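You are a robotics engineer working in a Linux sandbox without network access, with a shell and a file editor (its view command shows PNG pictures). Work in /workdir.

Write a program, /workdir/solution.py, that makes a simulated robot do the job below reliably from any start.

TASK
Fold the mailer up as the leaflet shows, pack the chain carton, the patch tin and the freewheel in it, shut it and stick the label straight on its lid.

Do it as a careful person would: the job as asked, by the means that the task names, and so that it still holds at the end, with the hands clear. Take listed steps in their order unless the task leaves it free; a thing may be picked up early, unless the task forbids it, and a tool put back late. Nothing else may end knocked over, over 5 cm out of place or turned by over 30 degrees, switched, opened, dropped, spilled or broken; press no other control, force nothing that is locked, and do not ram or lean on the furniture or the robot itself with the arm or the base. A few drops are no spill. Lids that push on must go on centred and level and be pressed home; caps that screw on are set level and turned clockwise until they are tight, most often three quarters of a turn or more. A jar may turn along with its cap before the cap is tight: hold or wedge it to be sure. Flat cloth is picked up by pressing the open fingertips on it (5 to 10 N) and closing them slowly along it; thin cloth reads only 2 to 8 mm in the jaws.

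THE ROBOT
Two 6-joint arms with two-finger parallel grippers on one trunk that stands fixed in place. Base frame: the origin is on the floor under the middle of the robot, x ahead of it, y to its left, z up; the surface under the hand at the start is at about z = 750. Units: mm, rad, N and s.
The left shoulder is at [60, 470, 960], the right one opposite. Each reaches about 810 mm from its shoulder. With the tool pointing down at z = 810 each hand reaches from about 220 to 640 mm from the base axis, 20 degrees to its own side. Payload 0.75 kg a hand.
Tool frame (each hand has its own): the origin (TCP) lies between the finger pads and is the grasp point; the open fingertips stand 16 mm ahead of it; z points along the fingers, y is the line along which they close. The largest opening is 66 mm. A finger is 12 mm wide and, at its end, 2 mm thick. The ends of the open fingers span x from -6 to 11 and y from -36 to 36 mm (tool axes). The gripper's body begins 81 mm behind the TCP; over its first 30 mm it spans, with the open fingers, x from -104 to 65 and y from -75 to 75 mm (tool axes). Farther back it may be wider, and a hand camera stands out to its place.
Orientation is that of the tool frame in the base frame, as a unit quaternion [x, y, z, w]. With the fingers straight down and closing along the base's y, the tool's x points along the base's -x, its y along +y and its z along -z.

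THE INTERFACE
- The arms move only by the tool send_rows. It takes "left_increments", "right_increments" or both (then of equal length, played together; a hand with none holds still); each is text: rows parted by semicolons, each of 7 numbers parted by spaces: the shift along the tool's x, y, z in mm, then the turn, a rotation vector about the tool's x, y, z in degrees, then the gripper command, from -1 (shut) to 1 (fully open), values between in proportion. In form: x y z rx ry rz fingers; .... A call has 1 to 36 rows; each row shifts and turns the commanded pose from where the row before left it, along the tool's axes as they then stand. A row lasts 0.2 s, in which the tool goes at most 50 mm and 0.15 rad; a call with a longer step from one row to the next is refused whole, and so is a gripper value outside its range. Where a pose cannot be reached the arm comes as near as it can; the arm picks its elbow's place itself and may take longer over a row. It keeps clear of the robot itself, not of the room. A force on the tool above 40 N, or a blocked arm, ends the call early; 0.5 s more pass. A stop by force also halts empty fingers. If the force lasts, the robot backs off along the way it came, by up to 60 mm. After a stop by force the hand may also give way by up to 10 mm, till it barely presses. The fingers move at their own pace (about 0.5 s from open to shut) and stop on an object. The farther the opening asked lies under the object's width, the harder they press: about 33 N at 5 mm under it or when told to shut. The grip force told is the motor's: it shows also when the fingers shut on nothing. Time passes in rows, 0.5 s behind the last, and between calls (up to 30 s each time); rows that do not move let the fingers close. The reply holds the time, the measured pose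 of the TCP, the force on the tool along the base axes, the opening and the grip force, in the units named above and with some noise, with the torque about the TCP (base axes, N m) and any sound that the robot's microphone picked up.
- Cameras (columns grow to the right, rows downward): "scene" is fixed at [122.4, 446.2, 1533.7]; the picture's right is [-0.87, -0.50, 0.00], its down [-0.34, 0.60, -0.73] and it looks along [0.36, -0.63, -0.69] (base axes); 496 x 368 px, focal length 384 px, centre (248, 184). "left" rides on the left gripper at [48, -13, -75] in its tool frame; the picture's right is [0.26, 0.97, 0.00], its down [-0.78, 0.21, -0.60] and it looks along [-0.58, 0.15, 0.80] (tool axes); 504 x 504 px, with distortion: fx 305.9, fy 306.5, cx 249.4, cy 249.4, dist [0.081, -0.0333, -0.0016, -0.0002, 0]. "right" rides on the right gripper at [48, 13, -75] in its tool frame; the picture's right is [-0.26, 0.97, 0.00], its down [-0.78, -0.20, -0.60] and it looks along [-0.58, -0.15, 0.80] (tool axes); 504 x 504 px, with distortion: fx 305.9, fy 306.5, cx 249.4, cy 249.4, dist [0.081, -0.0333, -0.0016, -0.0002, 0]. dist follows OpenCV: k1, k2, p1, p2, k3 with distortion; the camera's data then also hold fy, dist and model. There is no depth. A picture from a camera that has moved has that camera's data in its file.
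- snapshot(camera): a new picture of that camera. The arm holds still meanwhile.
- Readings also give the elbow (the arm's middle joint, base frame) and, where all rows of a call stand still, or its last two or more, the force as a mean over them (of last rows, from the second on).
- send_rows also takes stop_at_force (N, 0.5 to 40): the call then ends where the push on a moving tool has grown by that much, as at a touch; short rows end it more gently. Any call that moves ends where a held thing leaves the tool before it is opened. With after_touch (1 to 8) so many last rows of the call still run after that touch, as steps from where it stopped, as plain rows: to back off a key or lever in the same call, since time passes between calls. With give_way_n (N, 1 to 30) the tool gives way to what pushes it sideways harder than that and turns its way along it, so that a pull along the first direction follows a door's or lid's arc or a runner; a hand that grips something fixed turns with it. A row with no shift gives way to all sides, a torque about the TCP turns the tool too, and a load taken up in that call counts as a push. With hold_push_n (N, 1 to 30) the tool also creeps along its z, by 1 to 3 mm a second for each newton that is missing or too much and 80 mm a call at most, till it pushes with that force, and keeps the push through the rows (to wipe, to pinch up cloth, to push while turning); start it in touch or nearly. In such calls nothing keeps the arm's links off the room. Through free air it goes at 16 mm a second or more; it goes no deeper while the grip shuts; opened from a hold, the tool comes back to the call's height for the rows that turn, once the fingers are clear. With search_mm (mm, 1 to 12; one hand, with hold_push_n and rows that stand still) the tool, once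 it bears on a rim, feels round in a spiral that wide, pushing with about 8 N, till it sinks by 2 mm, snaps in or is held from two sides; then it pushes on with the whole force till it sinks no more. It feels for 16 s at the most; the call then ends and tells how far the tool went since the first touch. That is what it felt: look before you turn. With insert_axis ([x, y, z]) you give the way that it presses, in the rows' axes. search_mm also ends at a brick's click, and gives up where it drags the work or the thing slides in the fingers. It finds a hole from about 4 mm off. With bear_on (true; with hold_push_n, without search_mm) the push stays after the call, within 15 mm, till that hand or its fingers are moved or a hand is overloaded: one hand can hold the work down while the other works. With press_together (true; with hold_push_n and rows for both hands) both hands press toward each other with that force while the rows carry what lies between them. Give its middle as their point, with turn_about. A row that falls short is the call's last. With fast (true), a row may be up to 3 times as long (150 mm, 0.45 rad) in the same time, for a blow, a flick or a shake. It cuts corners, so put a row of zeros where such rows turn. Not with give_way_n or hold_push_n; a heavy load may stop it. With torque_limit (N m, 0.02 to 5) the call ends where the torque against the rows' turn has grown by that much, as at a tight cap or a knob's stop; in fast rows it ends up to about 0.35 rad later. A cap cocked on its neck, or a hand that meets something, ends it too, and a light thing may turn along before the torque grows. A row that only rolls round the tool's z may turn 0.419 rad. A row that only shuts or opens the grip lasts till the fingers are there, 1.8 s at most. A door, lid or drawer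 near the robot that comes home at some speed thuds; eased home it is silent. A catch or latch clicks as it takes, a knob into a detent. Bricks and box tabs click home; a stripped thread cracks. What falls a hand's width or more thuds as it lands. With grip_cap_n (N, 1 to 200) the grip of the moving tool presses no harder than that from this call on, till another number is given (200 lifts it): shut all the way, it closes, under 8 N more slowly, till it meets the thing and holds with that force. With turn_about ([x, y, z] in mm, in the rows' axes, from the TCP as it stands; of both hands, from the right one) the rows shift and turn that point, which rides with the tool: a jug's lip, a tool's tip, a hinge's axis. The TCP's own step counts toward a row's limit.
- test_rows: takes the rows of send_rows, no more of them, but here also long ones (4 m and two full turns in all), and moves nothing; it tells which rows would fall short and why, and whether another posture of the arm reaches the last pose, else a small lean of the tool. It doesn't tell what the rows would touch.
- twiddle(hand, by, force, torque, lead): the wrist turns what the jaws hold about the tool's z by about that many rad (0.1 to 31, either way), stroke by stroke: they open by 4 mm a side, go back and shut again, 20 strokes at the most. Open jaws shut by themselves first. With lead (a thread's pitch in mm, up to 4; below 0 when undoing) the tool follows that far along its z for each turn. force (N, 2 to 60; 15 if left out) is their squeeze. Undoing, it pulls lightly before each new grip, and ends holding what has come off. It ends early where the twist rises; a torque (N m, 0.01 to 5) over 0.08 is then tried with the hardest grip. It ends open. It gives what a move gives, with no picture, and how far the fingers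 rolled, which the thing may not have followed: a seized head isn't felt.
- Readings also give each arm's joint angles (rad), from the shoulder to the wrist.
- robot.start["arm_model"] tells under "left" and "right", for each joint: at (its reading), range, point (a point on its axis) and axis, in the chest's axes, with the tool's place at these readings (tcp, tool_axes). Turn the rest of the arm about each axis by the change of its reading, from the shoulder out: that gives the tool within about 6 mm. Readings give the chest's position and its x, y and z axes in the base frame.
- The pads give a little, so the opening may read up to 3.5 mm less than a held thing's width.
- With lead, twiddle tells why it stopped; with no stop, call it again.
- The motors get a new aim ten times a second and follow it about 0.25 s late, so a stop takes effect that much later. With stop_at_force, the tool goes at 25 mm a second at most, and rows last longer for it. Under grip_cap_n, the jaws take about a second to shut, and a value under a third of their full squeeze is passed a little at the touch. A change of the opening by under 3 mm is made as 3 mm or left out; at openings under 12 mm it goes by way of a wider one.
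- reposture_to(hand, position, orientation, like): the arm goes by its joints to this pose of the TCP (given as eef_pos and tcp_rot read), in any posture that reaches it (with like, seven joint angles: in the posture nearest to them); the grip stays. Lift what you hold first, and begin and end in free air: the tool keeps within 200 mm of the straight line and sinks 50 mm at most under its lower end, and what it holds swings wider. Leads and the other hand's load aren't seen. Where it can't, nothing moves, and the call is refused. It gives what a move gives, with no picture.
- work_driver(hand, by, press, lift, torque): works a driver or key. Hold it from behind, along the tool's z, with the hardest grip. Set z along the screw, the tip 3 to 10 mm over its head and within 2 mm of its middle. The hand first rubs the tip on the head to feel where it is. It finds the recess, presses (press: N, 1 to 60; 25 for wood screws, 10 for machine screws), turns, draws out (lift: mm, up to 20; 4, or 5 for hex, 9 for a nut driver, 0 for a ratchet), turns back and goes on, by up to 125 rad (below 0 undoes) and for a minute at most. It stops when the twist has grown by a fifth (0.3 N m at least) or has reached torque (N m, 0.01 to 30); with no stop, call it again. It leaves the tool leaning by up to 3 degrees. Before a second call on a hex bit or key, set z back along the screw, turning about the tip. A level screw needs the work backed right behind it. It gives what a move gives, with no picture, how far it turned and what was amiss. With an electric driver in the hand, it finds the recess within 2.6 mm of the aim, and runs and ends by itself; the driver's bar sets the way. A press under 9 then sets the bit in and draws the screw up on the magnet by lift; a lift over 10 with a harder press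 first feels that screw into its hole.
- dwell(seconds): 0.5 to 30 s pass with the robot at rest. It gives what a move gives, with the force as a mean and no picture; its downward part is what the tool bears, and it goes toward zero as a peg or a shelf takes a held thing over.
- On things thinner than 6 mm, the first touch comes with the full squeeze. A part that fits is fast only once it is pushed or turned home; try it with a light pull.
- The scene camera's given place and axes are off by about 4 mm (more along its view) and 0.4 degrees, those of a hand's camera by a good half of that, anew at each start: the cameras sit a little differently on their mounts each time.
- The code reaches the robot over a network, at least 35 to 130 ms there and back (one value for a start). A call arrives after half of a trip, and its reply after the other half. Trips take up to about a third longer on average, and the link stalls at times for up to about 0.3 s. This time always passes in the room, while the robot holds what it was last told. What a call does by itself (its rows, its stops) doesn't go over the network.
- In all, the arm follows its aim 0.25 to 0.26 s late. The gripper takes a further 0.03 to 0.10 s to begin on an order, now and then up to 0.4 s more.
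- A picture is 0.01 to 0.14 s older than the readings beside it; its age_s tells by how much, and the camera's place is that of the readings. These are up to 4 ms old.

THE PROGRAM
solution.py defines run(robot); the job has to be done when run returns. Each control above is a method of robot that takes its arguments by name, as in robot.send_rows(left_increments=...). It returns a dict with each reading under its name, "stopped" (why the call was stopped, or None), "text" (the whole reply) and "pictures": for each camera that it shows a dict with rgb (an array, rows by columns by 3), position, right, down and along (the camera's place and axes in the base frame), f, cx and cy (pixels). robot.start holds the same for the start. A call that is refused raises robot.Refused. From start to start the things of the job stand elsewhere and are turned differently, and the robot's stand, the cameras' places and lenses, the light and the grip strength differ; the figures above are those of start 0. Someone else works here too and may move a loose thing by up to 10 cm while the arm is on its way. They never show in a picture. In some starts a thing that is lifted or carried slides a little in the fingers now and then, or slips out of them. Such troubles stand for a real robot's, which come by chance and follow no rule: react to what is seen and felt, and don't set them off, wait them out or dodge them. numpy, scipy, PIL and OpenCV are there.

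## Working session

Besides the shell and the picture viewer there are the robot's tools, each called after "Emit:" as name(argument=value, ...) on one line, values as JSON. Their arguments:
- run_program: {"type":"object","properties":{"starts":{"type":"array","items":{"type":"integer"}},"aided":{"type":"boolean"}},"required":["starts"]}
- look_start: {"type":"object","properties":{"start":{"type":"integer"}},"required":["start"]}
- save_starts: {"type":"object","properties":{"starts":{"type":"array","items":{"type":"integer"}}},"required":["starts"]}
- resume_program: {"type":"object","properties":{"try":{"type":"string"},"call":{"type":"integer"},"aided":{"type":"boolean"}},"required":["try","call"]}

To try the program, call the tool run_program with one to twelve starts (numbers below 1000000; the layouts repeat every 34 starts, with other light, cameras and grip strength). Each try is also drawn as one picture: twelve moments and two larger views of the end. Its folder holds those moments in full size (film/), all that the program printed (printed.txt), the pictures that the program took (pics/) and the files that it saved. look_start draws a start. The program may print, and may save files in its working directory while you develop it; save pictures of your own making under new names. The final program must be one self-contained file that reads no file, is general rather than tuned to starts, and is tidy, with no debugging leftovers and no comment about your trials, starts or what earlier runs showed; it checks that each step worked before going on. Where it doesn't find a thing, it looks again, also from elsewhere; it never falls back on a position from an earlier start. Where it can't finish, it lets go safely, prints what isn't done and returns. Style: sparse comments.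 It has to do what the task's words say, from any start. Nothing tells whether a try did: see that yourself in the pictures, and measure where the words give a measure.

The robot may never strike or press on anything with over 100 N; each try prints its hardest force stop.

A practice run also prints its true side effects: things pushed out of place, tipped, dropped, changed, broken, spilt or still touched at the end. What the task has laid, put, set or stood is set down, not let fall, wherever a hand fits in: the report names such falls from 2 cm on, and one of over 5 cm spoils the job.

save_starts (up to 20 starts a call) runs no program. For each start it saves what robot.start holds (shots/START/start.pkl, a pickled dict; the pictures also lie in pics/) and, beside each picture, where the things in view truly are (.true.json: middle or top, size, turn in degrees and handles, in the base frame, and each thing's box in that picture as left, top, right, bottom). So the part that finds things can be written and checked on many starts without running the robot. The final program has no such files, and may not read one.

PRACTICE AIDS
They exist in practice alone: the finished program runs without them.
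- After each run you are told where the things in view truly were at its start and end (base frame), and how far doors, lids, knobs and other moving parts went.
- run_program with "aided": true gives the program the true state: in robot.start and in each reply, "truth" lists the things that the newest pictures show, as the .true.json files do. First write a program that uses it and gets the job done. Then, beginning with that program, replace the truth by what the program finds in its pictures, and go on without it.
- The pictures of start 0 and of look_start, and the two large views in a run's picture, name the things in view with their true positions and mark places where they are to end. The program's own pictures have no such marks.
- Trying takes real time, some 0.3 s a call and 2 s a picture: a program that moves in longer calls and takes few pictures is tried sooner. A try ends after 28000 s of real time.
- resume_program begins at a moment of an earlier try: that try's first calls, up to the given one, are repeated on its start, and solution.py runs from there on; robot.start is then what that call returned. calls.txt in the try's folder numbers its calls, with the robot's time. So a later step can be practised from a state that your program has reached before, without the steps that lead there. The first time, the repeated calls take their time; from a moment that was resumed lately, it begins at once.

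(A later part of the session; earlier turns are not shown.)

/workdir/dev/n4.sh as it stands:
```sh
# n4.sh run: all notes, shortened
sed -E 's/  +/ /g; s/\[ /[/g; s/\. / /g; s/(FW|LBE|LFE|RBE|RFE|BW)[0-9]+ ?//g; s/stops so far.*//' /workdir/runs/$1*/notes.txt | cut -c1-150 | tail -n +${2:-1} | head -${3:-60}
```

```bash
cd /workdir && cat src/f_fold.py
```

```text
HAND = {-1: 'left', 1: 'right'}
FRONT, BACK = -1, 1
# Joint angles from which the hand cameras look at the table
PARK = .35, 0, 1.7, 0, 1.45, .35
STAND_BY, SECOND_VIEW = (.28, .24, 1.89, .67, 1.34, -1.15), (.59, -.12, 1.96, .72, 1.21, 0)
FIRST_VIEWS = {
    'left': ((.79, .12, 1.96, .93, 1.02, .01), (.78, .78, .78, .32, 1.78, -.96),
             (1.14, .32, 1.78, -1.17, .69, -.86), (1.14, .51, 1.28, .17, 1.23, 1.03)),
    'right': ((.03, -.11, 2.16, .83, 1.47, .01), (1.17, .47, 1.31, -.73, 1.7, -.91),
              (1.18, .59, .99, 0, 1.37, 1.77), (.05, 0, 2.17, 1.24, .71, 1.88))}
CLOSE_VIEWS = ((.15, .33, 2.05, 1.28, .89, 2.06), (.81, .79, .95, .11, 1.36, 2.78), (1.43, .33, 1.72, -.66, .69, 2.82),
               (1.42, .43, 1.68, -.86, 1.61, -.43), (.55, .63, 1.69, 1.15, 1.1, -.43))


class Folder(Bot):
    """Strokes on the mailer. Side s is 1 for the right and -1 for the left; u counts outwards on that side."""

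    def __init__(self, robot):
        super().__init__(robot)
        self.box, self.folds, self.back_upright = None, dict.fromkeys(PANELS, 0.0), None
        self.squeezed, self.rolled = {1: False, -1: False}, {1: False, -1: False}

    def at(self, s, u, v, z):
        return self.box((s * u, v, z))

    def towards(self, s, u, v, z):
        return self.box.R @ vec(s * u, v, z)

    def tool(self, s, out, back, roll):
        """Fingers down and closing along u, rolled about the vertical, the wrist leaning outwards and backwards."""
        return self.box.R @ expm(np.radians(vec(-back, s * out, 0))) @ rot(EZ, s * roll) @ frame(-EZ, -EX)

    def finger(self, s, u, v, z, R, opening, which=1):
        """The hand's pose that puts the tip of its outer (1) or inner (-1) finger at a point."""
        across = R[:, 1] * np.sign(R[:, 1] @ self.towards(s, which, 0, 0))
        return self.at(s, u, v, z) - across * opening / 2, R, opening

    def do(self, s, way, speed=5, rest=0, cap=None):
        self.move(speed, rest=rest, options=cap and {'grip_cap_n': cap}, **{HAND[s]: way})

    def reach(self, s, pose, height, avoid=None):
        self.hop(height, avoid, **{HAND[s]: pose})

    def stand_by(self, *sides, height=150):
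        self.hop(height, **{HAND[s]: (*self.arms[HAND[s]].true(vec(*STAND_BY))[:2], 66) for s in sides})

    def sense(self, *sides, height=150, loose=(), doubt=False, guesses=()):
        """Look where the mailer is and how far its loose parts stand up. The unexpected gets a look from elsewhere."""
        loose = [*loose] + [name for name, is_loose in (
            ('back', self.folds['back'] and not self.rolled[1]), ('lid', self.folds['back']),
            ('flap', self.folds['back'] and self.folds['lid'] < 80)) if is_loose]
        self.stand_by(*sides, height=height)
        views = [self.look(HAND[s]) for s in sides]
        place, folds, score = fit = track(views, self.box, self.folds, loose, 12)
        if doubt or score < .14 or any(abs(folds[name] - self.folds[name]) > 12 for name in loose):
            self.swing(**{HAND[s]: [SECOND_VIEW] for s in sides})
            views += [self.look(HAND[s]) for s in sides]
            self.swing(**{HAND[s]: [STAND_BY] for s in sides})
            place, folds, score = fit = track(views, self.box, self.folds, loose, 12)
        fits = [fit, track(views, self.box, self.folds, loose, 114)] if score < .14 else [fit]
        fits += [track(views, self.box, {**self.folds, **guess}, (), 60) for guess in guesses]
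        place, folds, score = max(fits, key=lambda fit: fit[2])
        self.score, self.views = score, len(views)
        if score < .09:
            raise Failed('the mailer is not to be seen')
        self.box, self.folds = place, folds
        return views

    def check(self, name, least, *sides, height=150, also=()):
        expected = self.folds
        for doubt in (False, True):
            self.folds = expected
            views = self.sense(*sides, height=height, loose=(name, *also), doubt=doubt)
            if self.folds[name] >= least:
                return views
        raise Failed('the %s has sprung back' % name)

    def advantage(self, views, folds):
        """How much better other folds fit the views than those that were found."""
        edges = [Edges(view) for view in views]
        return outline_score(edges, self.box, folds) - outline_score(edges, self.box, self.folds)

    def pinches(self, s):
        return 1.2 < self.arms[HAND[s]].width < 14

    def check_pinch(self, s):
        if not self.pinches(s):
            raise Failed('the card is not between the fingers')

    def leaning(self, s, p):
        """Fingers pointing away from the shoulder as far as it takes to reach a point on the table."""
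        out = (p - self.arms[HAND[s]].points[0]) * [1, 1, 0]
        tilt = np.interp(np.linalg.norm(out), (540, 620, 700, 750), (12, 28, 47, 58))
        return frame(unit(out) * sind(tilt) - EZ * cosd(tilt), np.cross(EZ, out))

    def from_shoulder(self, s, p):
        return np.linalg.norm(p[..., :2] - self.arms[HAND[s]].points[0, :2], axis=-1)

    def hold(self, s, u, v, lean, z=5, push=15):
        """Press the card to the table with the shut fingers."""
        p, arm = self.at(s, u, v, z), self.arms[HAND[s]]
        distance = np.linalg.norm(arm.aim[0] - p)
        if distance > 8 or not arm.push.any():
            height = 25 if distance < 90 else 150 if self.folds['right outer'] else 110
            self.reach(s, (p + 12 * EZ, self.tool(s, *lean), 0), height)
            self.do(s, [(p,), pushing(-push * EZ)], 8)

    def pry(self, s, u, v, radius, lift, roll, lean):
        """Lift an edge off the table: the outer finger closes on it with a light, steady push and rises."""
        def pose(z, out=0):
            R = self.tool(s, 8.5 + lean * max(z, 0) / lift, 0, roll)
            return self.finger(s, u + out - radius + np.sqrt(radius ** 2 - z ** 2), v, z + level, R, 58)[:2]

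        arm, inwards, level = self.arms[HAND[s]], self.towards(s, -1, 0, 0), 0
        self.do(s, [(*pose(8, 8), 58, 0 * EZ), pose(-1, 8), pushing(-4 * EZ)], 6)
        level = max(arm.pose[0][2] - arm.aim[0][2] - 3, 0)
        self.do(s, [(*pose(-1), 0, 4 * inwards - 3 * EZ)], 3, rest=4, cap=4)
        self.note('closed')
        self.do(s, [pushing(4 * inwards)] + [pose(z) for z in (0, 1, 2, 3, 4, 5.5, 7, 9, *range(11, lift + 1, 3))], 5)
        self.note('pried')

    def stand_up(self, s, u, v, radius, lift, roll, grip):
        """Stand a flat panel upright by its outer edge and pinch it."""
        def beside(z):
            return self.finger(s, u + 8, v, z, self.tool(s, 8.5, 0, roll), 58)

        self.reach(s, beside(12), 80)
        self.pry(s, u, v, radius, lift, roll, 0)
        for _ in range(3):
            self.do(s, [(*beside(lift - 3), 0 * EZ)], 8)
            self.pry(s, u, v, radius, lift, roll, 9)
            p, R, _ = self.finger(s, u - .58 * radius, v, lift, self.tool(s, 16, 0, roll), 40)
            self.do(s, [(p, R, None, 0 * EZ), grip], 4, rest=4)
            self.note('stood')
            if self.arms[HAND[s]].width < 25:
                self.do(s, [jaws(9), PAUSE, jaws(0)], rest=4, cap=200)
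                if self.arms[HAND[s]].width > 1.2:
                    return
            self.do(s, [(self.at(s, u - 25, v, 75), None, 58), beside(70)], 15)
        raise Failed('the card does not come up')

    def stand_ear(self, s, end, lean):
        R = self.tool(s, 0, lean, 180)
        grip = self.on_ear(s, end, 0, 90, R)
        ear = self.folds[HAND[s] + (' back ear' if end == BACK else ' front ear')]
        if ear < 55:
            return self.stand_up(s, 142.5, end * 84, 52, 23, 165, grip)
        p = self.on_ear(s, end, 0, ear, R)[0]
        self.reach(s, (p + 45 * EZ, R, 50), 90)
        self.do(s, [(p,), (*grip, 0)], 8, rest=4)
        self.check_pinch(s)

    def fold_back_ear(self, s):
        self.hold(-s, 0, 82, (30, 13, -115))
        self.stand_ear(s, BACK, 0)
        self.hold(-s, 47, 20, (32, -1, -119))
        tips = (93, 32, 2), (80, 30, 5), (66, 22, 8), (57, 14, 8), (54, 8, 8)
        way = [self.finger(s, u, 84, z, self.tool(s, out, 0, 180), 36) for u, z, out in tips]
        self.do(s, way + [pushing(-6 * EZ)], 7)
        self.wait(6)
        self.note('pressed')
        self.do(s, [(*way[3], 0 * EZ), way[2], way[1], self.finger(s, 110, 84, 45, self.tool(s, 0, 0, 180), 66)], 15)
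        self.folds[HAND[s] + ' back ear'] = 102
        self.check(HAND[s] + ' back ear', 82, 1, -1, height=100)

    def on_ear(self, s, end, wall, ear, R, r=26, l=41):
        """The hand's place for a pinch r from the wall's crease and l from the ear's."""
        n = l * sind(ear)
        v, z = 56.5 + r * cosd(wall) - n * sind(wall), 1.3 + r * sind(wall) + n * cosd(wall)
        return self.at(s, 90 + l * cosd(ear), end * v, z) + 5 * R[:, 2], R

    def raise_front(self):
        """Swing the front wall up by its pinched ear, pushing down past halfway, and open the ear again."""
        self.hold(1, 20, -76, (35, 12, -112))
        self.stand_ear(-1, FRONT, -20)
        self.hold(1, 30, -25, (35, 10, -125))
        way = []
        for wall in range(10, 91, 10):
            R = self.tool(-1, 0, np.interp(wall, (0, 45, 60, 90), (-20, 25, 25, 0)), 180)
            up = np.interp(wall, (10, 25, 40, 60, 90), (2, 1, -2, -8, -10))
            inwards = np.interp(wall, (10, 40, 60, 90), (1, 4, 3, 0))
            way.append((*self.on_ear(-1, FRONT, wall, 90, R), 0, self.towards(-1, 0, inwards, up)))
        self.do(-1, way, 5)
        self.note('raise')
        self.do(-1, [(*self.on_ear(-1, FRONT, 90, ear, self.tool(-1, 0, 0, ear + 90)), 0, -9 * max(sind(ear), 0) * EZ)
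                     for ear in range(75, -46, -15)], 8)
        self.wait(2)
        self.do(-1, [jaws(50)], rest=2)
        self.folds.update({'front': 50, 'left front ear': -8})
        self.check('front', 33, 1, -1, height=120, also=['left front ear'])

    def overfold_front(self):
        """Card springs back, so the wall is held well past upright for a while."""
        def pose(wall, off=0):
            if wall < 90:
                v, z = -63 * cosd(wall) - np.interp(wall, (55, 90), (20, 3)), 63 * sind(wall) - 26
            else:
                v, z = -43 * cosd(wall) - 3 * sind(wall), 1.3 + 43 * sind(wall) - 3 * cosd(wall)
            lean = (np.interp(wall, (60, 97), x) for x in ((23, 31), (19, 12), (5, -89)))
            return self.at(-1, -9, v - 56.5 - off, z), self.tool(-1, *lean), 0

        self.hold(1, 55, 26, (25, 0, -85))
        start = np.clip(self.folds['front'], 48, 70)
        self.reach(-1, pose(start, 16), 100)
        angles = np.linspace(start, 156, 13)
        self.do(-1, [(*pose(a), self.towards(-1, 0, sind(a), cosd(a)) * a / 30) for a in angles], 6)
        self.wait(15)
        self.note('over')
        self.do(-1, [(*pose(a), 0 * EZ) for a in (139, 122, 105, 97)] + [(pose(70)[0],)], 10)
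        self.folds.update({'front': 90, 'left front ear': -12, 'right front ear': -24})
        self.check('front', 70, 1, -1, height=120, also=['left front ear', 'right front ear'])

    def fold_front_ear(self, s):
        def pose(ear):
            return self.on_ear(s, FRONT, 89, ear, self.tool(s, 0, 0, max(ear, -12) - 90), 38, 38)

        name = HAND[s] + ' front ear'
        self.hold(-s, 66, 23, (31, 7, -82))
        poses = [pose(ear) for ear in np.linspace(self.folds[name], 163, 12)]
        self.reach(s, (*poses[0], 46), 90)
        self.do(s, [jaws(0)], rest=4)
        self.check_pinch(s)
        self.do(s, poses[1:], 8)
        self.wait(10)
        self.note('ear over')
        self.do(s, [pose(ear) for ear in (148, 133, 118, 104)] + [jaws(36)], 12, rest=1)
        self.folds[name] = 92
        self.check(name, 72, 1, -1, height=120, also=['front', HAND[-s] + ' front ear'])

    def about_back(self, pose, angle):
        crease, Q = self.at(1, 0, 56.5, 1.3), rot(self.box.R[:, 0], angle)
        return crease + Q @ (pose[0] - crease), Q @ pose[1]

    def raise_back(self):
        """Turn the back wall up by its left ear, in several grips, as the wrist has room for 45 degrees at a time.
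        The last grip keeps clear of the front ear."""
        wall = min(self.folds['back'], 85)
        for i, (ear, r, l) in enumerate(((76, 39, 39), (76, 37, 39), (88, 41, 32))[np.searchsorted((12, 22), wall):]):
            R = rot(self.towards(-1, 0, -1, 0), 90 - ear) @ self.tool(-1, 0, min(15 + wall, 60), 180)
            p, R = grip = self.about_back((self.on_ear(-1, BACK, 0, ear, R, r, l)[0], R), wall)
            p = p + self.towards(-1, -1, 0, 0) * l * sind(self.folds['left back ear'] - ear) / 2
            turn = min(47, 87 - wall)
            if not i:
                self.reach(-1, (p - 25 * R[:, 2], R, 44), 80 + wall)
            self.do(-1, [(p, R, 44, 0 * EZ), (*grip, 0)], 8, rest=4)
            self.note('pinched')
            self.check_pinch(-1)
            self.do(-1, [(*self.about_back(grip, a), 0, -3 * EZ) for a in np.linspace(0, turn, 7)[1:]], 5, rest=1)
            self.note('turned')
            if ear < 80:
                self.wait(8)
                self.do(-1, [(*self.about_back(grip, 35), 0, 0 * EZ), jaws(44)], 8, rest=2)
                wall = self.folds['back'] = (wall + 34) / 2
                self.folds['left back ear'] = 84
                self.note('free')
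        R = self.about_back(grip, min(turn, np.interp(self.box.origin[0], (315, 340), (34, 47))))[1]
        self.back_upright = self.about_back(grip, 92 - wall)[0], R
        self.press_back()

    def press_back(self):
        """Press the back wall on to its stop, just past upright. A light grip lets the ear turn between the fingers."""
        self.do(-1, [PAUSE, PAUSE, (*self.back_upright, None, -20 * EZ)], 4, rest=3, cap=16)
        self.do(-1, [PAUSE], cap=200)
        self.note('stop')

    def ease_back(self, angle):
        """Let the back wall off its stop. An arm that sags has to be sent higher."""
        arm = self.arms['left']
        seated = arm.pose
        p, R = self.about_back(seated, -angle)
        for lift in (0, 3, 6, 9):
            self.do(-1, [(p + lift * EZ, R, None, -8 * EZ)], rest=2)
            self.note('eased')
            if arm.pose[0][2] - seated[0][2] > angle / 5:
                break
        self.folds['back'] = 92 - angle

    def lift_side(self, s):
        """Kink a side so that its edge stays off the table, then get a finger under it and swing it up."""
        def tip(angle, r, out, back=0):
            return self.finger(s, 93.3 + r * cosd(angle), -15, r * sind(angle), self.tool(s, out, back, 0), 58)

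        outer, top, inner = (HAND[s] + ' ' + name for name in ('outer', 'top', 'inner'))
        if self.rolled[-s]:
            self.steady_by_side(-s)
        else:
            self.hold(-s, 66, 23, (31, 7, -82))
        self.reach(s, tip(5, 139, 8.5), 80 + 2 * self.folds[outer])
        if self.folds[outer] + self.folds[inner] < 9:
            self.pry(s, 224.3, -15, 66, 44, 0, 0)
            self.do(s, [(*tip(17, 136, 10), 0 * EZ)], 7, cap=200)
        self.do(s, [tip(6, 138, 24), tip(1.2, 134, 30)], 7)
        self.note('side')
        swing = (1.2, 125, 30), (4, 122, 30), (11, 121, 30), (25, 121, 32), (45, 121, 32), (60, 119, 32)
        self.do(s, [tip(*x) for x in swing], 5)
        self.note('swung')
        # A fingertip that slid down the raised card would drag it along, so the card is let down first
        under = (45, 121, 34), (29, 121, 42), (19, 100, 44), (12, 76, 44), (11, 58, 44), (25, 57, 40, -4)
        self.do(s, [tip(*x) for x in under], 7)
        self.note('under')
        way = [tip(*x) for x in ((40, 57, 32, -8), (60, 58, 30, -12), (80, 58, 22, -21), (99, 58, 16, -24))]
        self.do(s, way, 5)
        self.note('side')
        self.wait(4)
        self.do(s, way[-2:-4:-1] + [tip(48, 85, 32, -5), tip(42, 145, 34), (self.at(s, 195, -20, 150), None, 66)], 12)
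        self.folds.update({outer: 48, top: 3, inner: 5})
        views = self.check(outer, 22, *[s] if self.rolled[-s] else [s, -s])
        flat = {**self.folds, outer: 0, top: 0, inner: 0}
        if self.advantage(views, flat) > 0:
            self.folds = flat
            raise Failed('the side still lies flat')

    def inner_finger(self, s, tips):
        return [self.finger(s, u, -2, z, self.tool(s, out, -12, 180), w, -1) for u, z, out, w in tips]

    def upright_side(self, s):
        tips = (218, 50), (193, 70), (166, 93), (138, 106), (112, 104), (99, 90)
        way = self.inner_finger(s, [(u, z, 10, 56) for u, z in tips])
        self.reach(s, way[0], 150)
        self.do(s, way[1:], 7)
        self.note('upright')

    def push_side(self, s, *steps):
        """Steps of the inner fingertip: (u, z, push inwards, push downwards)."""
        poses = self.inner_finger(s, [(u, z, 12, 56) for u, z, _, _ in steps])
        self.do(s, [(*pose, self.towards(s, -step[2], 0, -step[3])) for pose, step in zip(poses, steps)], 3)
        self.note('curl')

    def curl_side(self, s):
        """Bend the wall's top over by a level push. Dragged downwards, the weaker crease beyond would give instead."""
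        self.do(s, self.inner_finger(s, [(109, 90, 12, 56), (107, 85, 12, 56)]), 4, rest=1)
        self.push_side(s, (92, 84, 7, 0), (86, 83, 10, 0), (81, 80, 10, 1), (77, 74, 7, 4))

    def finish_curl(self, s):
        """A finger that lags is stuck on the unbent wall, and goes again a little further in."""
        arm = self.arms[HAND[s]]
        inside, beside = self.inner_finger(s, [(68, 52, 10, 56), (90, 74, 12, 56)])
        for _ in range(3):
            self.push_side(s, (72, 67, 7, 5), (69, 59, 5, 6))
            if arm.pose[0][2] - arm.aim[0][2] < 8:
                self.do(s, [(*inside, self.towards(s, -2, 0, -4))], 4, rest=1)
                self.note('inside')
                if np.linalg.norm(arm.pose[0] - arm.aim[0]) < 10:
                    return
            self.do(s, [(*beside, 0 * EZ)], 5)
            self.box = Place(*self.at(s, -3, 0, 0)[:2], self.box.xyt[2])
            self.curl_side(s)
        raise Failed('the top of the side does not bend')

    def regain_side(self, s):
        """A rolled wall that was let go springs half open: push it upright and bring the inner finger down on it."""
        tips = ((150, 44, 22, 64), (134, 40, 22, 62), (120, 46, 22, 54), (106, 51, 22, 48), (94, 52, 20, 42),
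                (94, 52, 8, 40), (95, 42, 4, 40))
        way = [self.finger(s, u, -2, z, self.tool(s, out, -12, 170), w) for u, z, out, w in tips]
        self.reach(s, way[0], 150)
        self.do(s, way[1:], 4)
        self.note('regained')

    def roll_side(self, s):
        way = self.inner_finger(s, [(63, 40, 6, 54), (62, 28, 3, 50), (66, 18, 0, 40)])
        self.do(s, [(*way[0], 0 * EZ)], 4)
        self.wait(6)
        self.note('curl')
        self.do(s, way[1:], 6)
        squeeze = (84, 17, 30), (85, 18, 22), (87, 19, 14)
        self.do(s, [(self.at(s, u, -4, z), None, w) for u, z, w in squeeze], 1.2, rest=2)
        self.squeezed[s] = True
        for name, angle in ('outer', 90), ('top', 72), ('inner', 108), ('front ear', 90), ('back ear', 90):
            self.folds[HAND[s] + ' ' + name] = angle
        self.note('squeezed')

    def pinch_foot(self, s, z):
        """The inner wall's tabs slide along the floor only while the fingers don't bear down on it."""
        arm = self.arms[HAND[s]]
        slack = max(arm.width - 12, 0)
        self.do(s, [(self.at(s, 88 - slack / 2, -4, z + 6), None, 24 + slack, 0 * EZ), PAUSE,
                    (self.at(s, 88 - slack / 2, -4, z),), (self.at(s, 88, -4, z), None, 0)], rest=5, cap=200)
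        self.note('low')
        for lift in (3, 6, 9):
            if arm.width > 12:
                self.do(s, [(self.at(s, 88, -4, z + lift),)], rest=2)
                self.note('low')

    def click_tabs(self, s):
        """Pinch the rolled wall's foot over the slots, stroke it down with a light grip, and press it home."""
        for grip in (15, 20, 12, 17):
            self.pinch_foot(s, 14)
            self.pinch_foot(s, 10)
            if not self.pinches(s):
                return self.do(s, [jaws(50), PAUSE, (self.at(s, 80, -4, 100),)], 12)
            self.do(s, [jaws(15), PAUSE, (self.at(s, 88, -4, 36),)], rest=1)
            self.do(s, [jaws(0)], rest=7, cap=grip)
            with suppress(Failed):
                self.do(s, [(self.at(s, 88, -4, 18), None, None, -20 * EZ)], 2, rest=1)
            self.note('push')
            if self.locked(s):
                break
        self.do(s, [EASE, jaws(24), PAUSE, (self.at(s, 89, -4, 80),), jaws(0), PAUSE, PAUSE], 12, cap=200)
        self.do(s, [(self.at(s, 88, -4, 68),)], 4)
        with suppress(Failed):
            self.do(s, [pushing(-31 * EZ)], rest=3)
        self.note('push')
        self.do(s, [EASE, (self.at(s, 89, -4, 80),), jaws(24), PAUSE], 12)

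    def lock_side(self, s):
        for _ in range(3):
            if self.squeezed[s]:
                self.regain_side(s)
            self.roll_side(s)
            self.click_tabs(s)
            if self.locked(s):
                return
        raise Failed('the tabs do not click')

    def locked(self, s):
        """Two clicks tell that both tabs of a side are home."""
        if self.clicks > 1:
            self.rolled[s] = True
            h = HAND[s]
            self.folds.update({'front': 90, 'back': 90, h + ' outer': 90, h + ' top': 86, h + ' inner': 94})
        return self.rolled[s]

    def hold_side(self, s, height=150, push=8):
        self.reach(s, (self.at(s, 90, -30, 80), self.tool(s, 0, -15, 180), 30), height)
        self.do(s, [(self.at(s, 90, -20, 38),), jaws(0), PAUSE, PAUSE, PAUSE, pushing(-push * EZ)], 12)
        self.check_pinch(s)

    def steady_by_side(self, s):
        if self.arms[HAND[s]].opening:
            self.hold_side(s)
            self.sense(-s)

    def free_side(self, s):
        self.do(s, [EASE, jaws(30), PAUSE, (self.at(s, 90, -32, 85),)], 12)

    def roll_right_side(self):
        """The back wall has to be held up till the rolled side locks its ear."""
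        if self.locked(1):
            return
        held = self.folds['back'] < 50
        if held:
            self.hold(1, 45, 4, (15, -15, 177))
        self.raise_back()
        self.ease_back(5)
        if held:
            self.do(1, [EASE, (self.at(1, 52, 3, 50),), (self.at(1, 100, -16, 135),)], 15)
        before = self.box
        self.check('back', 65, 1, also=['right outer'])
        # The pinched ear keeps the mailer from sliding sideways
        self.box = Place(*before(before.local(self.box.origin) * EY)[:2], self.box.xyt[2])
        if self.squeezed[1]:
            self.press_back()
            self.ease_back(2)
        else:
            self.upright_side(1)
            self.press_back()
            self.curl_side(1)
            self.ease_back(3)
            self.finish_curl(1)
        self.lock_side(1)
        self.hold_side(1, 80)
        self.do(-1, [EASE, jaws(30)], rest=3)
        p, R = self.arms['left'].aim
        self.do(-1, [(p - 50 * R[:, 2],), (self.at(-1, 130, -25, 100),)], 15)
        self.sense(-1)

    def roll_left_side(self):
        if self.locked(-1):
            return
        self.steady_by_side(1)
        if not self.squeezed[-1]:
            self.upright_side(-1)
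            self.curl_side(-1)
            self.finish_curl(-1)
        self.lock_side(-1)
        self.sense(-1)

    def wait(self, seconds):
        self.update(self.robot.dwell(seconds=seconds))

    def note(self, tag):
        pass
```

```bash
cd /workdir && awk '$1>=195 || /!!/' runs/144_start339/notes.txt | cut -c1-215 | head -90
```

```text
cal [ 1.5 -0.8 -0. ]
cal [-0.1 -0.7 -0. ]
207 == t541 v2 s0.19 err [ 0.6 -1.8 -0.5]  | [354 -26 752 y-91 t0] LBE102 LFE-6 RBE102 RFE-9 stops so far: 1, the hardest at 40 N
207 centred r [232.6  -6.9 157.2] e[ 0.6 -0.7  2.7] F[ 1 -6  0] w66 [354 -26 752 y-91 t0] LBE102 LFE-6 RBE102 RFE-9 stops so far: 1, the hardest at 40 N
213 ear over l [-60.4 -38.7  36.6] e[-6.8  7.3  2.1] F[-5  1 -2] w4 [356 -26 752 y-92 t0] FW85 LFE150 RBE102 RFE-9 stops so far: 1, the hardest at 40 N
218 == t586 v2 s0.20 err [ 0.1 -1.3  0.3]  | [356 -27 751 y-93 t0] LBE102 LFE90 RBE102 RFE-9 stops so far: 1, the hardest at 40 N
224 ear over r [ 58.7 -40.9  33.8] e[ 5.   5.1 -0.7] F[-2  5 -3] w4 [357 -29 751 y-92 t0] FW84 LBE102 LFE90 RFE152 stops so far: 1, the hardest at 40 N
229 == t632 v2 s0.20 err [ 0.1 -1.8 -0.5]  | [357 -29 752 y-92 t0] LBE102 LFE90 RBE102 RFE91 stops so far: 1, the hardest at 40 N
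234 closed r [199.5 -14.    3.8] e[3.9 1.  0.5] F[11 -4  6] w49 [357 -29 751 y-93 t0] FW76 LBE102 LFE90 RFE91 stops so far: 1, the hardest at 40 N
235 pried r [180.5 -13.5  50.3] e[1.6 1.5 2. ] F[ 8 -4 -1] w48 [357 -29 751 y-93 t0] FW76 LBE102 LFE90 RFE91 RIW32 RWT15 stops so far: 1, the hardest at 40 N
237 side r [204.1 -15.   18.2] e[1.9 0.  0.9] F[-1  2  2] w58 [357 -29 751 y-92 t0] FW76 LBE102 LFE90 RIW11 stops so far: 1, the hardest at 40 N
238 swung r [130.4 -13.5 120.1] e[2.2 1.5 1.6] F[ 1 -2 -5] w58 [357 -29 751 y-93 t0] FW76 LBE102 LFE90 RFE91 RIW23 ROW45 RWT9 stops so far: 1, the hardest at 40 N
239 under r [125.7 -14.2  40.1] e[ 2.9  1.5 -2.6] F[-3  6 -6] w58 [357 -29 751 y-93 t0] LBE102 LFE90 RBE102 RFE91 RIW14 ROW28 RWT2 stops so far: 1, the hardest at 40 N
240 side r [ 61.8 -14.8  63.8] e[ 5.5  1.8 -1.3] F[11 -4  3] w59 [357 -29 751 y-93 t0] FW76 LBE102 LFE90 RFE113 RIW13 ROW95 stops so far: 1, the hardest at 40 N
246 == t689 v2 s0.19 err [ 0.1 -1.8 -0.7] RI-7 | [357 -30 751 y-92 t0] LFE90 RBE102 RFE91 RIW12 ROW51 stops so far: 1, the hardest at 40 N
250 pinched l [-98.4  96.2  33.9] e[-0.1  2.  -0.5] F[11 15  0] w2 [357 -30 751 y-93 t0] FW73 LBE76 RBE102 RFE90 RIW12 ROW51 stops so far: 1, the hardest at 40 N
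251 turned l [-99.6  59.9  51.7] e[-1.3  1.9  0.2] F[ 8  8 -3] w2 [357 -30 751 y-92 t0] FW73 LBE76 LFE90 RBE102 RFE90 ROW51 stops so far: 1, the hardest at 40 N
253 free l [-98.8  68.8  49.7] e[-0.5  0.4 -0.4] F[-6 -8  2] w44 [356 -30 751 y-92 t0] BW17 FW73 LBE82 LFE90 RBE102 RFE90 ROW51 stops so far: 1, the hardest at 40 N
254 pinched l [-99.2  82.1  48.3] e[-0.8  2.6  4.7] F[ 6  9 -1] w2 [357 -30 752 y-92 t0] BW19 FW73 LBE76 RBE102 RFE90 ROW51 stops so far: 1, the hardest at 40 N
255 turned l [-98.5  43.6  53.1] e[-0.1  2.3  6.2] F[4 2 4] w2 [357 -31 751 y-92 t0] FW73 LBE77 LFE89 RBE102 RFE90 ROW51 stops so far: 1, the hardest at 40 N
257 free l [-99.5  52.8  49. ] e[-1.1  1.8 -0.2] F[-4 -4  2] w44 [357 -31 751 y-92 t0] BW26 FW73 LBE82 LFE89 RBE102 RFE90 ROW51 stops so far: 1, the hardest at 40 N
258 pinched l [-91.   79.6  42.9] e[-0.1  1.2 -0.1] F[-12 -12   2] w2 [357 -31 751 y-92 t0] BW24 FW73 LBE89 RBE102 RFE90 ROW51 stops so far: 1, the hardest at 40 N
259 turned l [-91.5  42.   47.2] e[-0.5  1.   1.5] F[ 7  7 -1] w2 [357 -31 751 y-92 t0] BW71 FW73 LBE88 LFE89 RBE102 RFE90 ROW51 stops so far: 1, the hardest at 40 N
261 stop l [-93.1  23.7  36. ] e[-2.1 -3.3 -2.1] F[5 5 6] w2 [356 -30 751 y-92 t0] BW92 FW73 LBE86 LFE89 RBE102 RFE90 ROW51 stops so far: 1, the hardest at 40 N
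262 eased l [-93.   25.9  38.3] e[ 0.1 -1.  -0.4] F[ 3  3 -2] w2 [356 -30 751 y-92 t0] BW88 FW73 LBE86 LFE89 RBE102 RFE90 ROW51 stops so far: 1, the hardest at 40 N
266 == t755 v1 s0.21 err [-0.4  0.2 -0.5] RI-7 | [357 -30 752 y-91 t0] BW87 FW73 LBE87 LFE89 RIW12 stops so far: 1, the hardest at 40 N
268 upright r [126.5  -1.2  87.5] e[-0.1  0.3  2.3] F[ 6 -5  2] w56 [357 -30 752 y-91 t1] LBE87 LFE89 RFE90 RIW16 ROW84 RWT4 stops so far: 1, the hardest at 40 N
270 stop l [-93.2  25.4  35. ] e[-2.8 -4.2 -3. ] F[-5 -3 22] w2 [356 -28 751 y-91 t0] LBE89 LFE89 RFE90 RIW16 RLW-5 ROW84 RWT3 stops so far: 1, the hardest at 40 N
272 curl r [102.1  -2.   71.7] e[-2.3 -0.6  3.5] F[11 -5  8] w55 [356 -28 751 y-91 t0] LBE89 LFE89 RBE110 RFE94 RIW33 RLW-5 ROW91 RWT35 stops so far: 1, the hardest at 40 N
273 eased l [-93.2  26.8  35.3] e[ 0.1 -1.2 -1.3] F[-5 -4  6] w2 [356 -28 751 y-91 t0] LBE89 LFE89 RBE111 RFE95 RIW31 ROW91 RWT40 stops so far: 1, the hardest at 40 N
274 eased l [-94.1  26.9  35.2] e[-0.8 -1.1 -4.4] F[ 2  2 -1] w2 [356 -27 751 y-92 t0] LBE89 LFE89 RBE111 RFE95 RIW30 ROW91 RWT40 stops so far: 1, the hardest at 40 N
275 eased l [-95.3  26.7  35.5] e[-2.  -1.3 -7.1] F[ 5  3 -4] w2 [356 -26 751 y-91 t0] LBE89 LFE89 RBE111 RFE95 RIW28 ROW91 RWT41 stops so far: 1, the hardest at 40 N
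276 eased l [-96.3  25.7  35.7] e[-3.  -2.3 -9.9] F[ 5  4 -6] w2 [356 -25 752 y-91 t0] LBE89 LFE89 RBE110 RFE95 RIW27 ROW91 RWT41 stops so far: 1, the hardest at 40 N
277 curl r [92.1 -0.8 60.9] e[-4.3  0.6  7.6] F[ 8 -5 11] w56 [356 -24 752 y-91 t0] LBE89 LFE89 RBE113 RFE100 RIW43 ROW91 RWT59 stops so far: 1, the hardest at 40 N
278 inside r [90.6  0.1 53.2] e[-5.   1.6  6. ] F[ 6 -4  8] w56 [356 -24 752 y-91 t0] LBE89 LFE89 RBE109 RFE96 RIW76 ROW91 RWT50 stops so far: 1, the hardest at 40 N
280 curl r [85.8  0.9 43.9] e[-4.1  2.6  6.7] F[ 2 -2  4] w54 [356 -25 753 y-91 t1] LBE89 LFE89 RBE100 RFE89 RIW92 ROW88 RWT44 stops so far: 1, the hardest at 40 N
282 squeezed r [80.8 -0.4 32.1] e[-6.2  3.6 13.1] F[-8  3  0] w29 [353 -30 753 y-90 t1] LBE86 LFE89 RBE94 RFE89 RIW113 ROW90 RWT38 stops so far: 1, the hardest at 40 N
   tab u57.8 z13.9
283 low r [83.6 -2.  23.3] e[-4.4  2.   9.3] F[-9  3  1] w25 [353 -32 753 y-90 t1] LBE85 LFE89 RBE92 RFE89 RIW117 ROW90 RWT43 stops so far: 1, the hardest at 40 N
   tab u66.1 z9.2
284 low r [85.2 -2.2 23.4] e[-2.8  1.8  6.4] F[-7  4 -2] w21 [353 -32 753 y-90 t1] LBE86 LFE89 RBE91 RFE90 RIW117 ROW90 RWT46 stops so far: 1, the hardest at 40 N
   tab u69.7 z7.6
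285 low r [87.3 -3.  24. ] e[-0.7  1.   4. ] F[-4  4 -4] w18 [353 -32 753 y-90 t2] LBE86 LFE89 RBE90 RFE90 RIW119 ROW90 RWT49 stops so far: 1, the hardest at 40 N
   tab u74.3 z6.0
286 low r [89.  -4.  24.6] e[ 1.  -0.   1.6] F[ 0 -1 -5] w13 [352 -32 754 y-90 t2] LBE86 LFE89 RBE90 RFE90 RIW120 ROW90 RWT52 stops so far: 1, the hardest at 40 N
   tab u79.6 z4.7
287 low r [88.4  0.5 20.2] e[ 0.4  4.5 10.2] F[0 1 8] w12 [355 -30 753 y-89 t1] LBE86 LFE89 RBE90 RFE90 RIW124 ROW90 RWT51 stops so far: 1, the hardest at 40 N
   tab u82.1 z4.4
288 low r [89.3 -2.8 20.1] e[1.3 1.2 7.1] F[-3  1 -4] w9 [353 -29 753 y-90 t1] LBE87 LFE89 RBE90 RFE90 RIW123 ROW90 RWT56 stops so far: 1, the hardest at 40 N
   tab u86.5 z3.8
291 push r [91.  -4.5 20.6] e[ 3.  -0.5  2.6] F[-3  1 20] w9 [352 -30 754 y-90 t1] LBE86 LFE89 RBE90 RFE90 RIW120 ROW90 RWT60 stops so far: 1, the hardest at 40 N
   tab u86.9 z3.3
292 low r [91.7 -3.9 15.5] e[3.7 0.1 1.5] F[ 3 -3  7] w8 [354 -31 754 y-89 t2] LBE86 LFE89 RBE90 RFE90 RIW120 ROW90 RWT59 stops so far: 1, the hardest at 40 N
   tab u86.9 z3.5
293 low r [91.5 -3.4  9.5] e[ 3.5  0.6 -0.5] F[-1  0  6] w8 [354 -31 754 y-89 t3] LBE86 LFE89 RBE90 RFE90 RIW120 ROW90 RWT59 stops so far: 1, the hardest at 40 N
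   tab u86.9 z3.5
296 push r [88.5 -0.3 31.2] e[ 0.4  3.7 13.2] F[ 2 -1 30] w9 [359 -27 754 y-87 t2] LBE86 LFE89 RBE90 RFE90 RIW119 ROW90 RWT61 stops so far: 1, the hardest at 40 N
   tab u86.9 z3.3
297 low r [91.6 -4.1 14.9] e[ 3.6 -0.1  0.9] F[ 2 -1  6] w9 [360 -30 754 y-86 t1] LBE84 LFE89 RBE90 RFE90 RIW122 ROW90 RWT58 stops so far: 1, the hardest at 40 N
   tab u87.0 z3.6
298 low r [92.4 -5.3  9.2] e[ 4.4 -1.3 -0.8] F[ 6 -6  4] w9 [360 -31 754 y-86 t1] LBE83 LFE89 RBE90 RFE90 RIW121 ROW90 RWT58 stops so far: 1, the hardest at 40 N
   tab u86.9 z3.5
301 push r [95.7 -9.6  9.2] e[ 7.7 -5.6 -8.8] F[-4  0 11] w10 [358 -34 755 y-86 t2] LBE82 LFE89 RBE90 RFE90 RIW119 ROW90 RWT61 stops so far: 1, the hardest at 40 N
   tab u87.0 z3.3
302 low r [94.  -5.1 14.6] e[ 6.  -1.1  0.6] F[ 4 -3  7] w10 [365 -31 755 y-84 t2] LBE82 LFE89 RBE90 RFE90 RIW121 ROW90 RWT58 stops so far: 1, the hardest at 40 N
   tab u86.9 z3.5
303 low r [94.1 -3.7 10. ] e[ 6.1  0.3 -0. ] F[10 -5  8] w10 [367 -31 755 y-83 t2] LBE82 LFE89 RBE90 RFE90 RIW121 ROW90 RWT58 stops so far: 1, the hardest at 40 N
   tab u86.9 z3.5
306 push r [95.4 -9.7 12.1] e[ 7.4 -5.7 -5.9] F[-2  0 21] w10 [363 -32 755 y-85 t2] LBE82 LFE89 RBE90 RFE90 RIW119 ROW90 RWT61 stops so far: 1, the hardest at 40 N
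   tab u86.9 z3.3
309 push r [89.  -1.2 72. ] e[1.  2.8 4. ] F[-6  7 28] w0 [363 -35 755 y-84 t2] LBE81 LFE89 RBE90 RFE97 RIW82 ROW54 RWT34 stops so far: 1, the hardest at 40 N
   tab u66.9 z70.0
312 regained r [76.7  5.7 50. ] e[1.3 4.5 5.9] F[13 -5 10] w39 [364 -29 754 y-84 t2] LBE83 LFE89 RBE107 RFE105 RIW89 ROW94 RWT34 stops so far: 1, the hardest at 40 N
314 curl r [88.7 -1.  38.7] e[-1.1  0.7  1.5] F[-5  2 -2] w55 [359 -36 755 y-84 t2] LBE81 LFE89 RBE89 RFE89 RIW98 ROW88 RWT36 stops so far: 1, the hardest at 40 N
316 squeezed r [84.4 -3.  21.3] e[-2.6  1.   2.3] F[-8  5 -2] w32 [358 -34 755 y-85 t2] LBE82 LFE89 RBE89 RFE89 RIW113 ROW90 RWT42 stops so far: 1, the hardest at 40 N
   tab u61.4 z11.5
317 low r [84.5 -4.3 14.4] e[-3.5 -0.3  0.4] F[-10   3  -4] w33 [356 -35 755 y-86 t2] LBE82 LFE89 RBE89 RFE89 RIW114 ROW90 RWT41 stops so far: 1, the hardest at 40 N
   tab u61.8 z11.4
318 low r [86.3 -5.  14.2] e[-1.7 -1.  -2.8] F[-9  4 -5] w31 [356 -36 755 y-86 t2] LBE82 LFE89 RBE89 RFE89 RIW114 ROW90 RWT43 stops so far: 1, the hardest at 40 N
   tab u63.8 z10.3
319 low r [86.7 -4.8 16.5] e[-1.3 -0.8 -3.5] F[-5  2 -5] w30 [356 -35 756 y-86 t1] LBE82 LFE89 RBE89 RFE89 RIW114 ROW90 RWT44 stops so far: 1, the hardest at 40 N
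   tab u64.9 z9.7
320 low r [87.4 -5.2 20.6] e[-0.6 -1.2 -2.4] F[ 0  0 -6] w26 [356 -35 758 y-86 t0] LBE83 LFE89 RBE89 RFE89 RIW115 ROW90 RWT47 stops so far: 1, the hardest at 40 N
   tab u68.6 z7.9
321 low r [87.1 -4.7 10.2] e[-0.9 -0.7  0.2] F[-8  5 -4] w27 [357 -34 755 y-85 t2] LBE82 LFE89 RBE89 RFE89 RIW116 ROW90 RWT47 stops so far: 1, the hardest at 40 N
   tab u68.7 z7.9
322 low r [89.  -6.  11.5] e[ 1.  -2.  -1.5] F[-3  1 -5] w23 [356 -34 756 y-86 t2] LBE82 LFE89 RBE90 RFE89 RIW116 ROW90 RWT50 stops so far: 1, the hardest at 40 N
   tab u72.9 z6.3
323 low r [90.  -6.3 13.5] e[ 2.  -2.3 -2.5] F[-3  2 -5] w12 [358 -30 757 y-87 t2] LBE85 LFE89 RBE90 RFE90 RIW123 ROW90 RWT53 stops so far: 1, the hardest at 40 N
   tab u83.7 z4.1
```

```bash
cd /workdir && awk '$1<207' runs/144_start339/notes.txt | sed 's/stops so far.*/ STOP/' | cut -c1-190 | tail -42; echo; grep -a -A22 ' upright r' runs/144_start338/notes.txt | cut -c1-170 | head -30
```

```text
29 survey {'patch': (612, 243, 51), 'freew': (278, 232, 0), 'chain': (474, 112, 108)}
29 room 667 389 -641 spot [348. -25. 750.] l [-405.5 -209.   320.9] e[ 0.5 -0.4  2.5] F[-2 10  2] w66 [329 -145 751 y-118 t0]  
31 close 1.84 [-0.6 -0.3  0. ] l [-279.4 -218.    70.1] e[-1.6  1.3  1.1] F[0 1 4] w66 [329 -145 751 y-118 t0]  
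33 close 1.63 [-0.4  0.6  0. ] l [-289.2 -236.9   31. ] e[-1.1  0.2  1. ] F[2 0 4] w66 [329 -145 751 y-118 t0]  
34 gripped l [-289.4 -238.2    2.1] e[-1.3 -1.2  0.1] F[-2 -6  8] w19 [329 -145 751 y-118 t0]  
41 down 0 l [-456.6  -26.8    2.9] e[-1.7 -0.1  0.9] F[ 0 -3  8] w18 [329 -145 751 y-118 t0]  
44 close 1.56 [   0.    0. -359.] l [-309.3   -8.2   71.6] e[1.9 1.1 1. ] F[0 1 5] w66 [329 -145 751 y-118 t0]  
46 close 1.47 [  -0.7   -0.  -361. ] l [-296.6    5.4   33.2] e[-0.5 -0.8  1.2] F[-2 -8  3] w66 [329 -145 751 y-118 t0]  
47 gripped l [-297.1    4.5    2.1] e[-1.  -1.7 -1.9] F[-3 -4  6] w52 [329 -145 751 y-118 t0]  
54 down 0 l [-433.1 -120.7    3.7] e[-0.8 -1.2 -0.3] F[0 0 1] w52 [329 -145 751 y-118 t0]  
62 survey {'patch': (612, 242, 50), 'freew': (543, 282, 0), 'chain': (426, 292, -1)}
70 drawn l [-384.2    7.3  255.3] e[-1.7 -0.6 -0.5] F[ 2  2 -4] w66 [355 -32 752 y-94 t0]  
78 drawn l [-369.3   40.1  258. ] e[0.7 2.8 2.2] F[ 1  4 -3] w66 [352 -21 751 y-90 t0]  
86 drawn l [-374.8   47.4  257.2] e[-1.8 -1.   1.4] F[ 1  4 -2] w66 [345 -25 752 y-90 t0]  
118 closed r [119.5  93.7   3.9] e[4.7 2.2 0.8] F[ 18 -11   9] w53 [345 -25 752 y-90 t0]  
119 pried r [112.4  95.1  30. ] e[3.  3.6 2.9] F[ 9 -3 -2] w52 [346 -25 752 y-89 t0] RBE29 
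122 closed r [118.6  93.4   4.1] e[3.8 1.9 0.9] F[15 -9  5] w50 [346 -25 752 y-89 t0] RBE9 
123 pried r [107.4  92.2  35.4] e[-3.   0.7  4. ] F[-3  6 -4] w32 [346 -25 752 y-89 t0] RBE52 
124 stood r [92.8 85.6 34.6] e[ 2.8  3.1 -2.7] F[ 6 -6  0] w3 [345 -24 752 y-91 t0] RBE88 
129 pressed r [38.1 88.5 10.6] e[1.9 4.5 0.1] F[ 6 -4  9] w36 [344 -25 751 y-90 t0] RBE172 
134 == t323 v2 s0.19 err [ 1.5 -2.5 -0.3]  | [344 -25 751 y-90 t0] RBE102 
139 closed l [-119.1   92.8    4.2] e[-4.4  1.3  1.1] F[-12  -6  10] w53 [344 -26 752 y-90 t0] RBE102 
140 pried l [-111.9   94.6   30. ] e[-2.4  3.1  2.9] F[-8 -2 -2] w53 [345 -26 752 y-91 t0] LBE29 RBE102 
143 closed l [-116.2   92.4    4.8] e[-1.4  0.9  1.6] F[-14 -10   5] w54 [345 -26 752 y-91 t0] LBE9 RBE102 
144 pried l [-107.2   90.9   33.6] e[ 3.2 -0.6  2.2] F[ 0  3 -3] w40 [346 -27 752 y-91 t0] LBE45 RBE102 
145 stood l [-90.1  85.1  38.7] e[-0.1  2.6  1.4] F[-6 -5  2] w3 [346 -27 752 y-91 t0] LBE88 RBE102 
150 pressed l [-37.5  87.9  10.5] e[-1.4  3.9 -0. ] F[-9 -7  8] w36 [346 -27 751 y-91 t0] LBE172 RBE102 
155 == t384 v2 s0.21 err [ 0.5 -2.   0.3]  | [346 -27 751 y-91 t0] LBE102 RBE102 
160 closed l [-119.3  -75.2    4.7] e[-4.5  1.3  1.6] F[-19  -5  12] w56 [346 -26 751 y-91 t0] RBE102 
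161 pried l [-115.6  -75.7   27.5] e[-6.1  0.8  0.3] F[-12  -1   0] w52 [347 -27 752 y-91 t0] LFE26 RBE102 
164 closed l [-119.6  -74.9    4.2] e[-4.9  1.6  1.1] F[-20  -5  12] w53 [347 -27 752 y-91 t0] LFE7 RBE102 
165 pried l [-108.9  -76.1   35. ] e[1.5 0.4 3.6] F[ 4  4 -3] w36 [347 -27 752 y-91 t0] LFE49 RBE102 
166 stood l [-91.5 -78.8  35.6] e[-1.5  2.  -2. ] F[-8  0  0] w3 [347 -27 752 y-91 t0] LFE91 RBE102 
170 raise l [-89.6 -17.7  30.8] e[ 0.4 -2.2  8.5] F[4 2 9] w2 [350 -31 751 y-94 t0] FW70 LBE102 LFE89 RBE102 
177 == t450 v2 s0.20 err [ 0.5 -2.   0. ]  | [346 -28 751 y-91 t0] LBE102 LFE-6 RBE102 
182 over l [ 10.5 -17.2  29.6] e[1.5 1.2 8.1] F[2 1 3] w0 [353 -26 751 y-93 t0] FW146 LBE102 LFE-29 RBE102 RFE-26  STOP
191 == t487 v4 s0.20 err [ 1.5 -2.5  0.3]  | [372 -30 751 y-93 t0] FW76 LFE-6 RBE102 RFE-9  STOP
!! 350 roll_right_side (): stopped in row 4 (right hand): the force on the tool passed its limit at 40 N (the readings are from after the stop); the commanded pose is now the measured one
!! 449 roll_right_side (): the tabs do not click
!! 511 roll_right_side (): stopped in row 4 (right hand): the force on the tool passed its limit at 40 N (the readings are from after the stop); the commanded pose is now the measured one
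!! 552 roll_right_side (): stopped in row 4 (right hand): the force on the tool passed its limit at 40 N (the readings are from after the stop); the commanded pose is now the measured one

285 upright r [128.9  -1.2  85.3] e[2.4 0.3 0.1] F[ 7 -6  3] w56 [355 -33 752 y-88 t1] LBE87 LFE90 RFE89 RIW21 ROW81 RWT4 
287 stop l [-95.2  27.3  35.8] e[-4.8 -2.1 -2.2] F[-1 -1 23] w2 [354 -31 752 y-88 t0] LBE89 LFE90 RFE89 RIW21 RLW-4 ROW80 RWT3 
289 curl r [102.4  -1.6  71.3] e[-2.  -0.2  3.1] F[11 -8  9] w55 [354 -31 751 y-89 t0] LBE89 LFE90 RBE102 RFE94 RIW42 RLW-5 ROW90 RWT30 
290 eased l [-96.   29.6  37.6] e[-0.7 -0.1  0.2] F[1 0 0] w2 [354 -31 751 y-88 t0] LBE88 LFE90 RBE102 RFE94 RIW38 ROW91 RWT38 
291 curl r [94.  -2.7 53.2] e[-2.4 -1.3  0. ] F[ 5 -4  4] w56 [354 -31 751 y-88 t0] LBE88 LFE90 RBE101 RFE93 RIW36 ROW90 RWT86 
292 inside r [94.6 -2.  47.1] e[-1.  -0.5 -0. ] F[ 6 -7  5] w56 [354 -31 752 y-88 t0] LBE88 LFE90 RBE91 RFE91 RIW37 ROW89 RWT98 
294 curl r [88.1  0.5 40.3] e[-1.8  2.2  3.1] F[ 4 -4  4] w53 [354 -31 752 y-88 t0] LBE88 LFE90 RBE91 RFE90 RIW42 ROW89 RWT98 
296 squeezed r [86.1 -1.1 23.1] e[0. 0. 0.] F[-2  2  1] w13 [353 -34 752 y-88 t0] LBE87 LFE90 RBE90 RFE90 RIW104 ROW90 RWT71 stopped in row 9 (right hand): the held thing
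   tab u80.7 z2.6
297 low r [87.5 -4.7 16.1] e[-0.5 -0.7  2.1] F[ 2 -1  5] w8 [352 -33 752 y-88 t0] LBE87 LFE90 RBE90 RFE90 RIW110 ROW90 RWT70 
   tab u87.0 z2.3
298 low r [87.4 -5.4  9.9] e[-0.6 -1.4 -0.1] F[ 0 -1  7] w8 [352 -33 752 y-88 t0] LBE88 LFE90 RBE90 RFE90 RIW107 ROW90 RWT73 
   tab u87.0 z2.0
301 push r [87.3 -2.7 26.4] e[-0.7  1.3  8.4] F[ 1  1 25] w9 [352 -32 752 y-88 t0] LBE88 LFE90 RBE90 RFE90 RIW100 ROW90 RWT80 
   tab u86.9 z1.1
304 push r [88.  -4.7 68.1] e[-0.  -0.7  0.1] F[-7  6 27] w0 [352 -33 752 y-88 t0] LBE88 LFE90 RBE90 RFE90 RIW93 ROW90 RWT87 
   tab u85.8 z0.4
312 == t859 v1 s0.21 err [-1.5 -2.5 -0. ]  | [352 -34 751 y-88 t0] BW87 FW88 LFE90 RBE90 RFE90 RIW93 ROW90 RWT88 
315 closed l [-200.1  -13.8    4.2] e[-4.5  1.3  0.9] F[-17  -6  15] w52 [352 -35 751 y-88 t0] FW88 LFE90 RBE90 RFE90 RIW93 ROW90 RWT88 
316 pried l [-176.1  -12.9   51.8] e[2.7 2.1 3.5] F[-3  0 -3] w42 [352 -36 751 y-88 t0] FW88 LFE90 LIW43 LWT14 RBE90 RFE90 RIW93 ROW90 RWT88 
318 side l [-202.6  -16.3   16.1] e[-0.5 -1.3 -1.2] F[2 1 3] w58 [352 -36 751 y-88 t0] FW88 LIW18 RBE90 RFE90 RIW93 ROW90 RWT88 
319 swung l [-129.6  -14.9  115.5] e[-1.4  0.1 -2.9] F[-7 -6  0] w58 [353 -36 752 y-88 t1] FW88 LIW35 LOW39 LWT10 RBE90 RFE90 RIW92 ROW90 RWT88 
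320 under l [-125.   -14.4   40.5] e[-2.3  1.3 -2.2] F[-2  2 -4] w58 [353 -36 752 y-88 t0] LBE87 LFE90 LIW19 LOW27 LWT2 RBE90 RFE90 RIW92 ROW90 RWT88 
```

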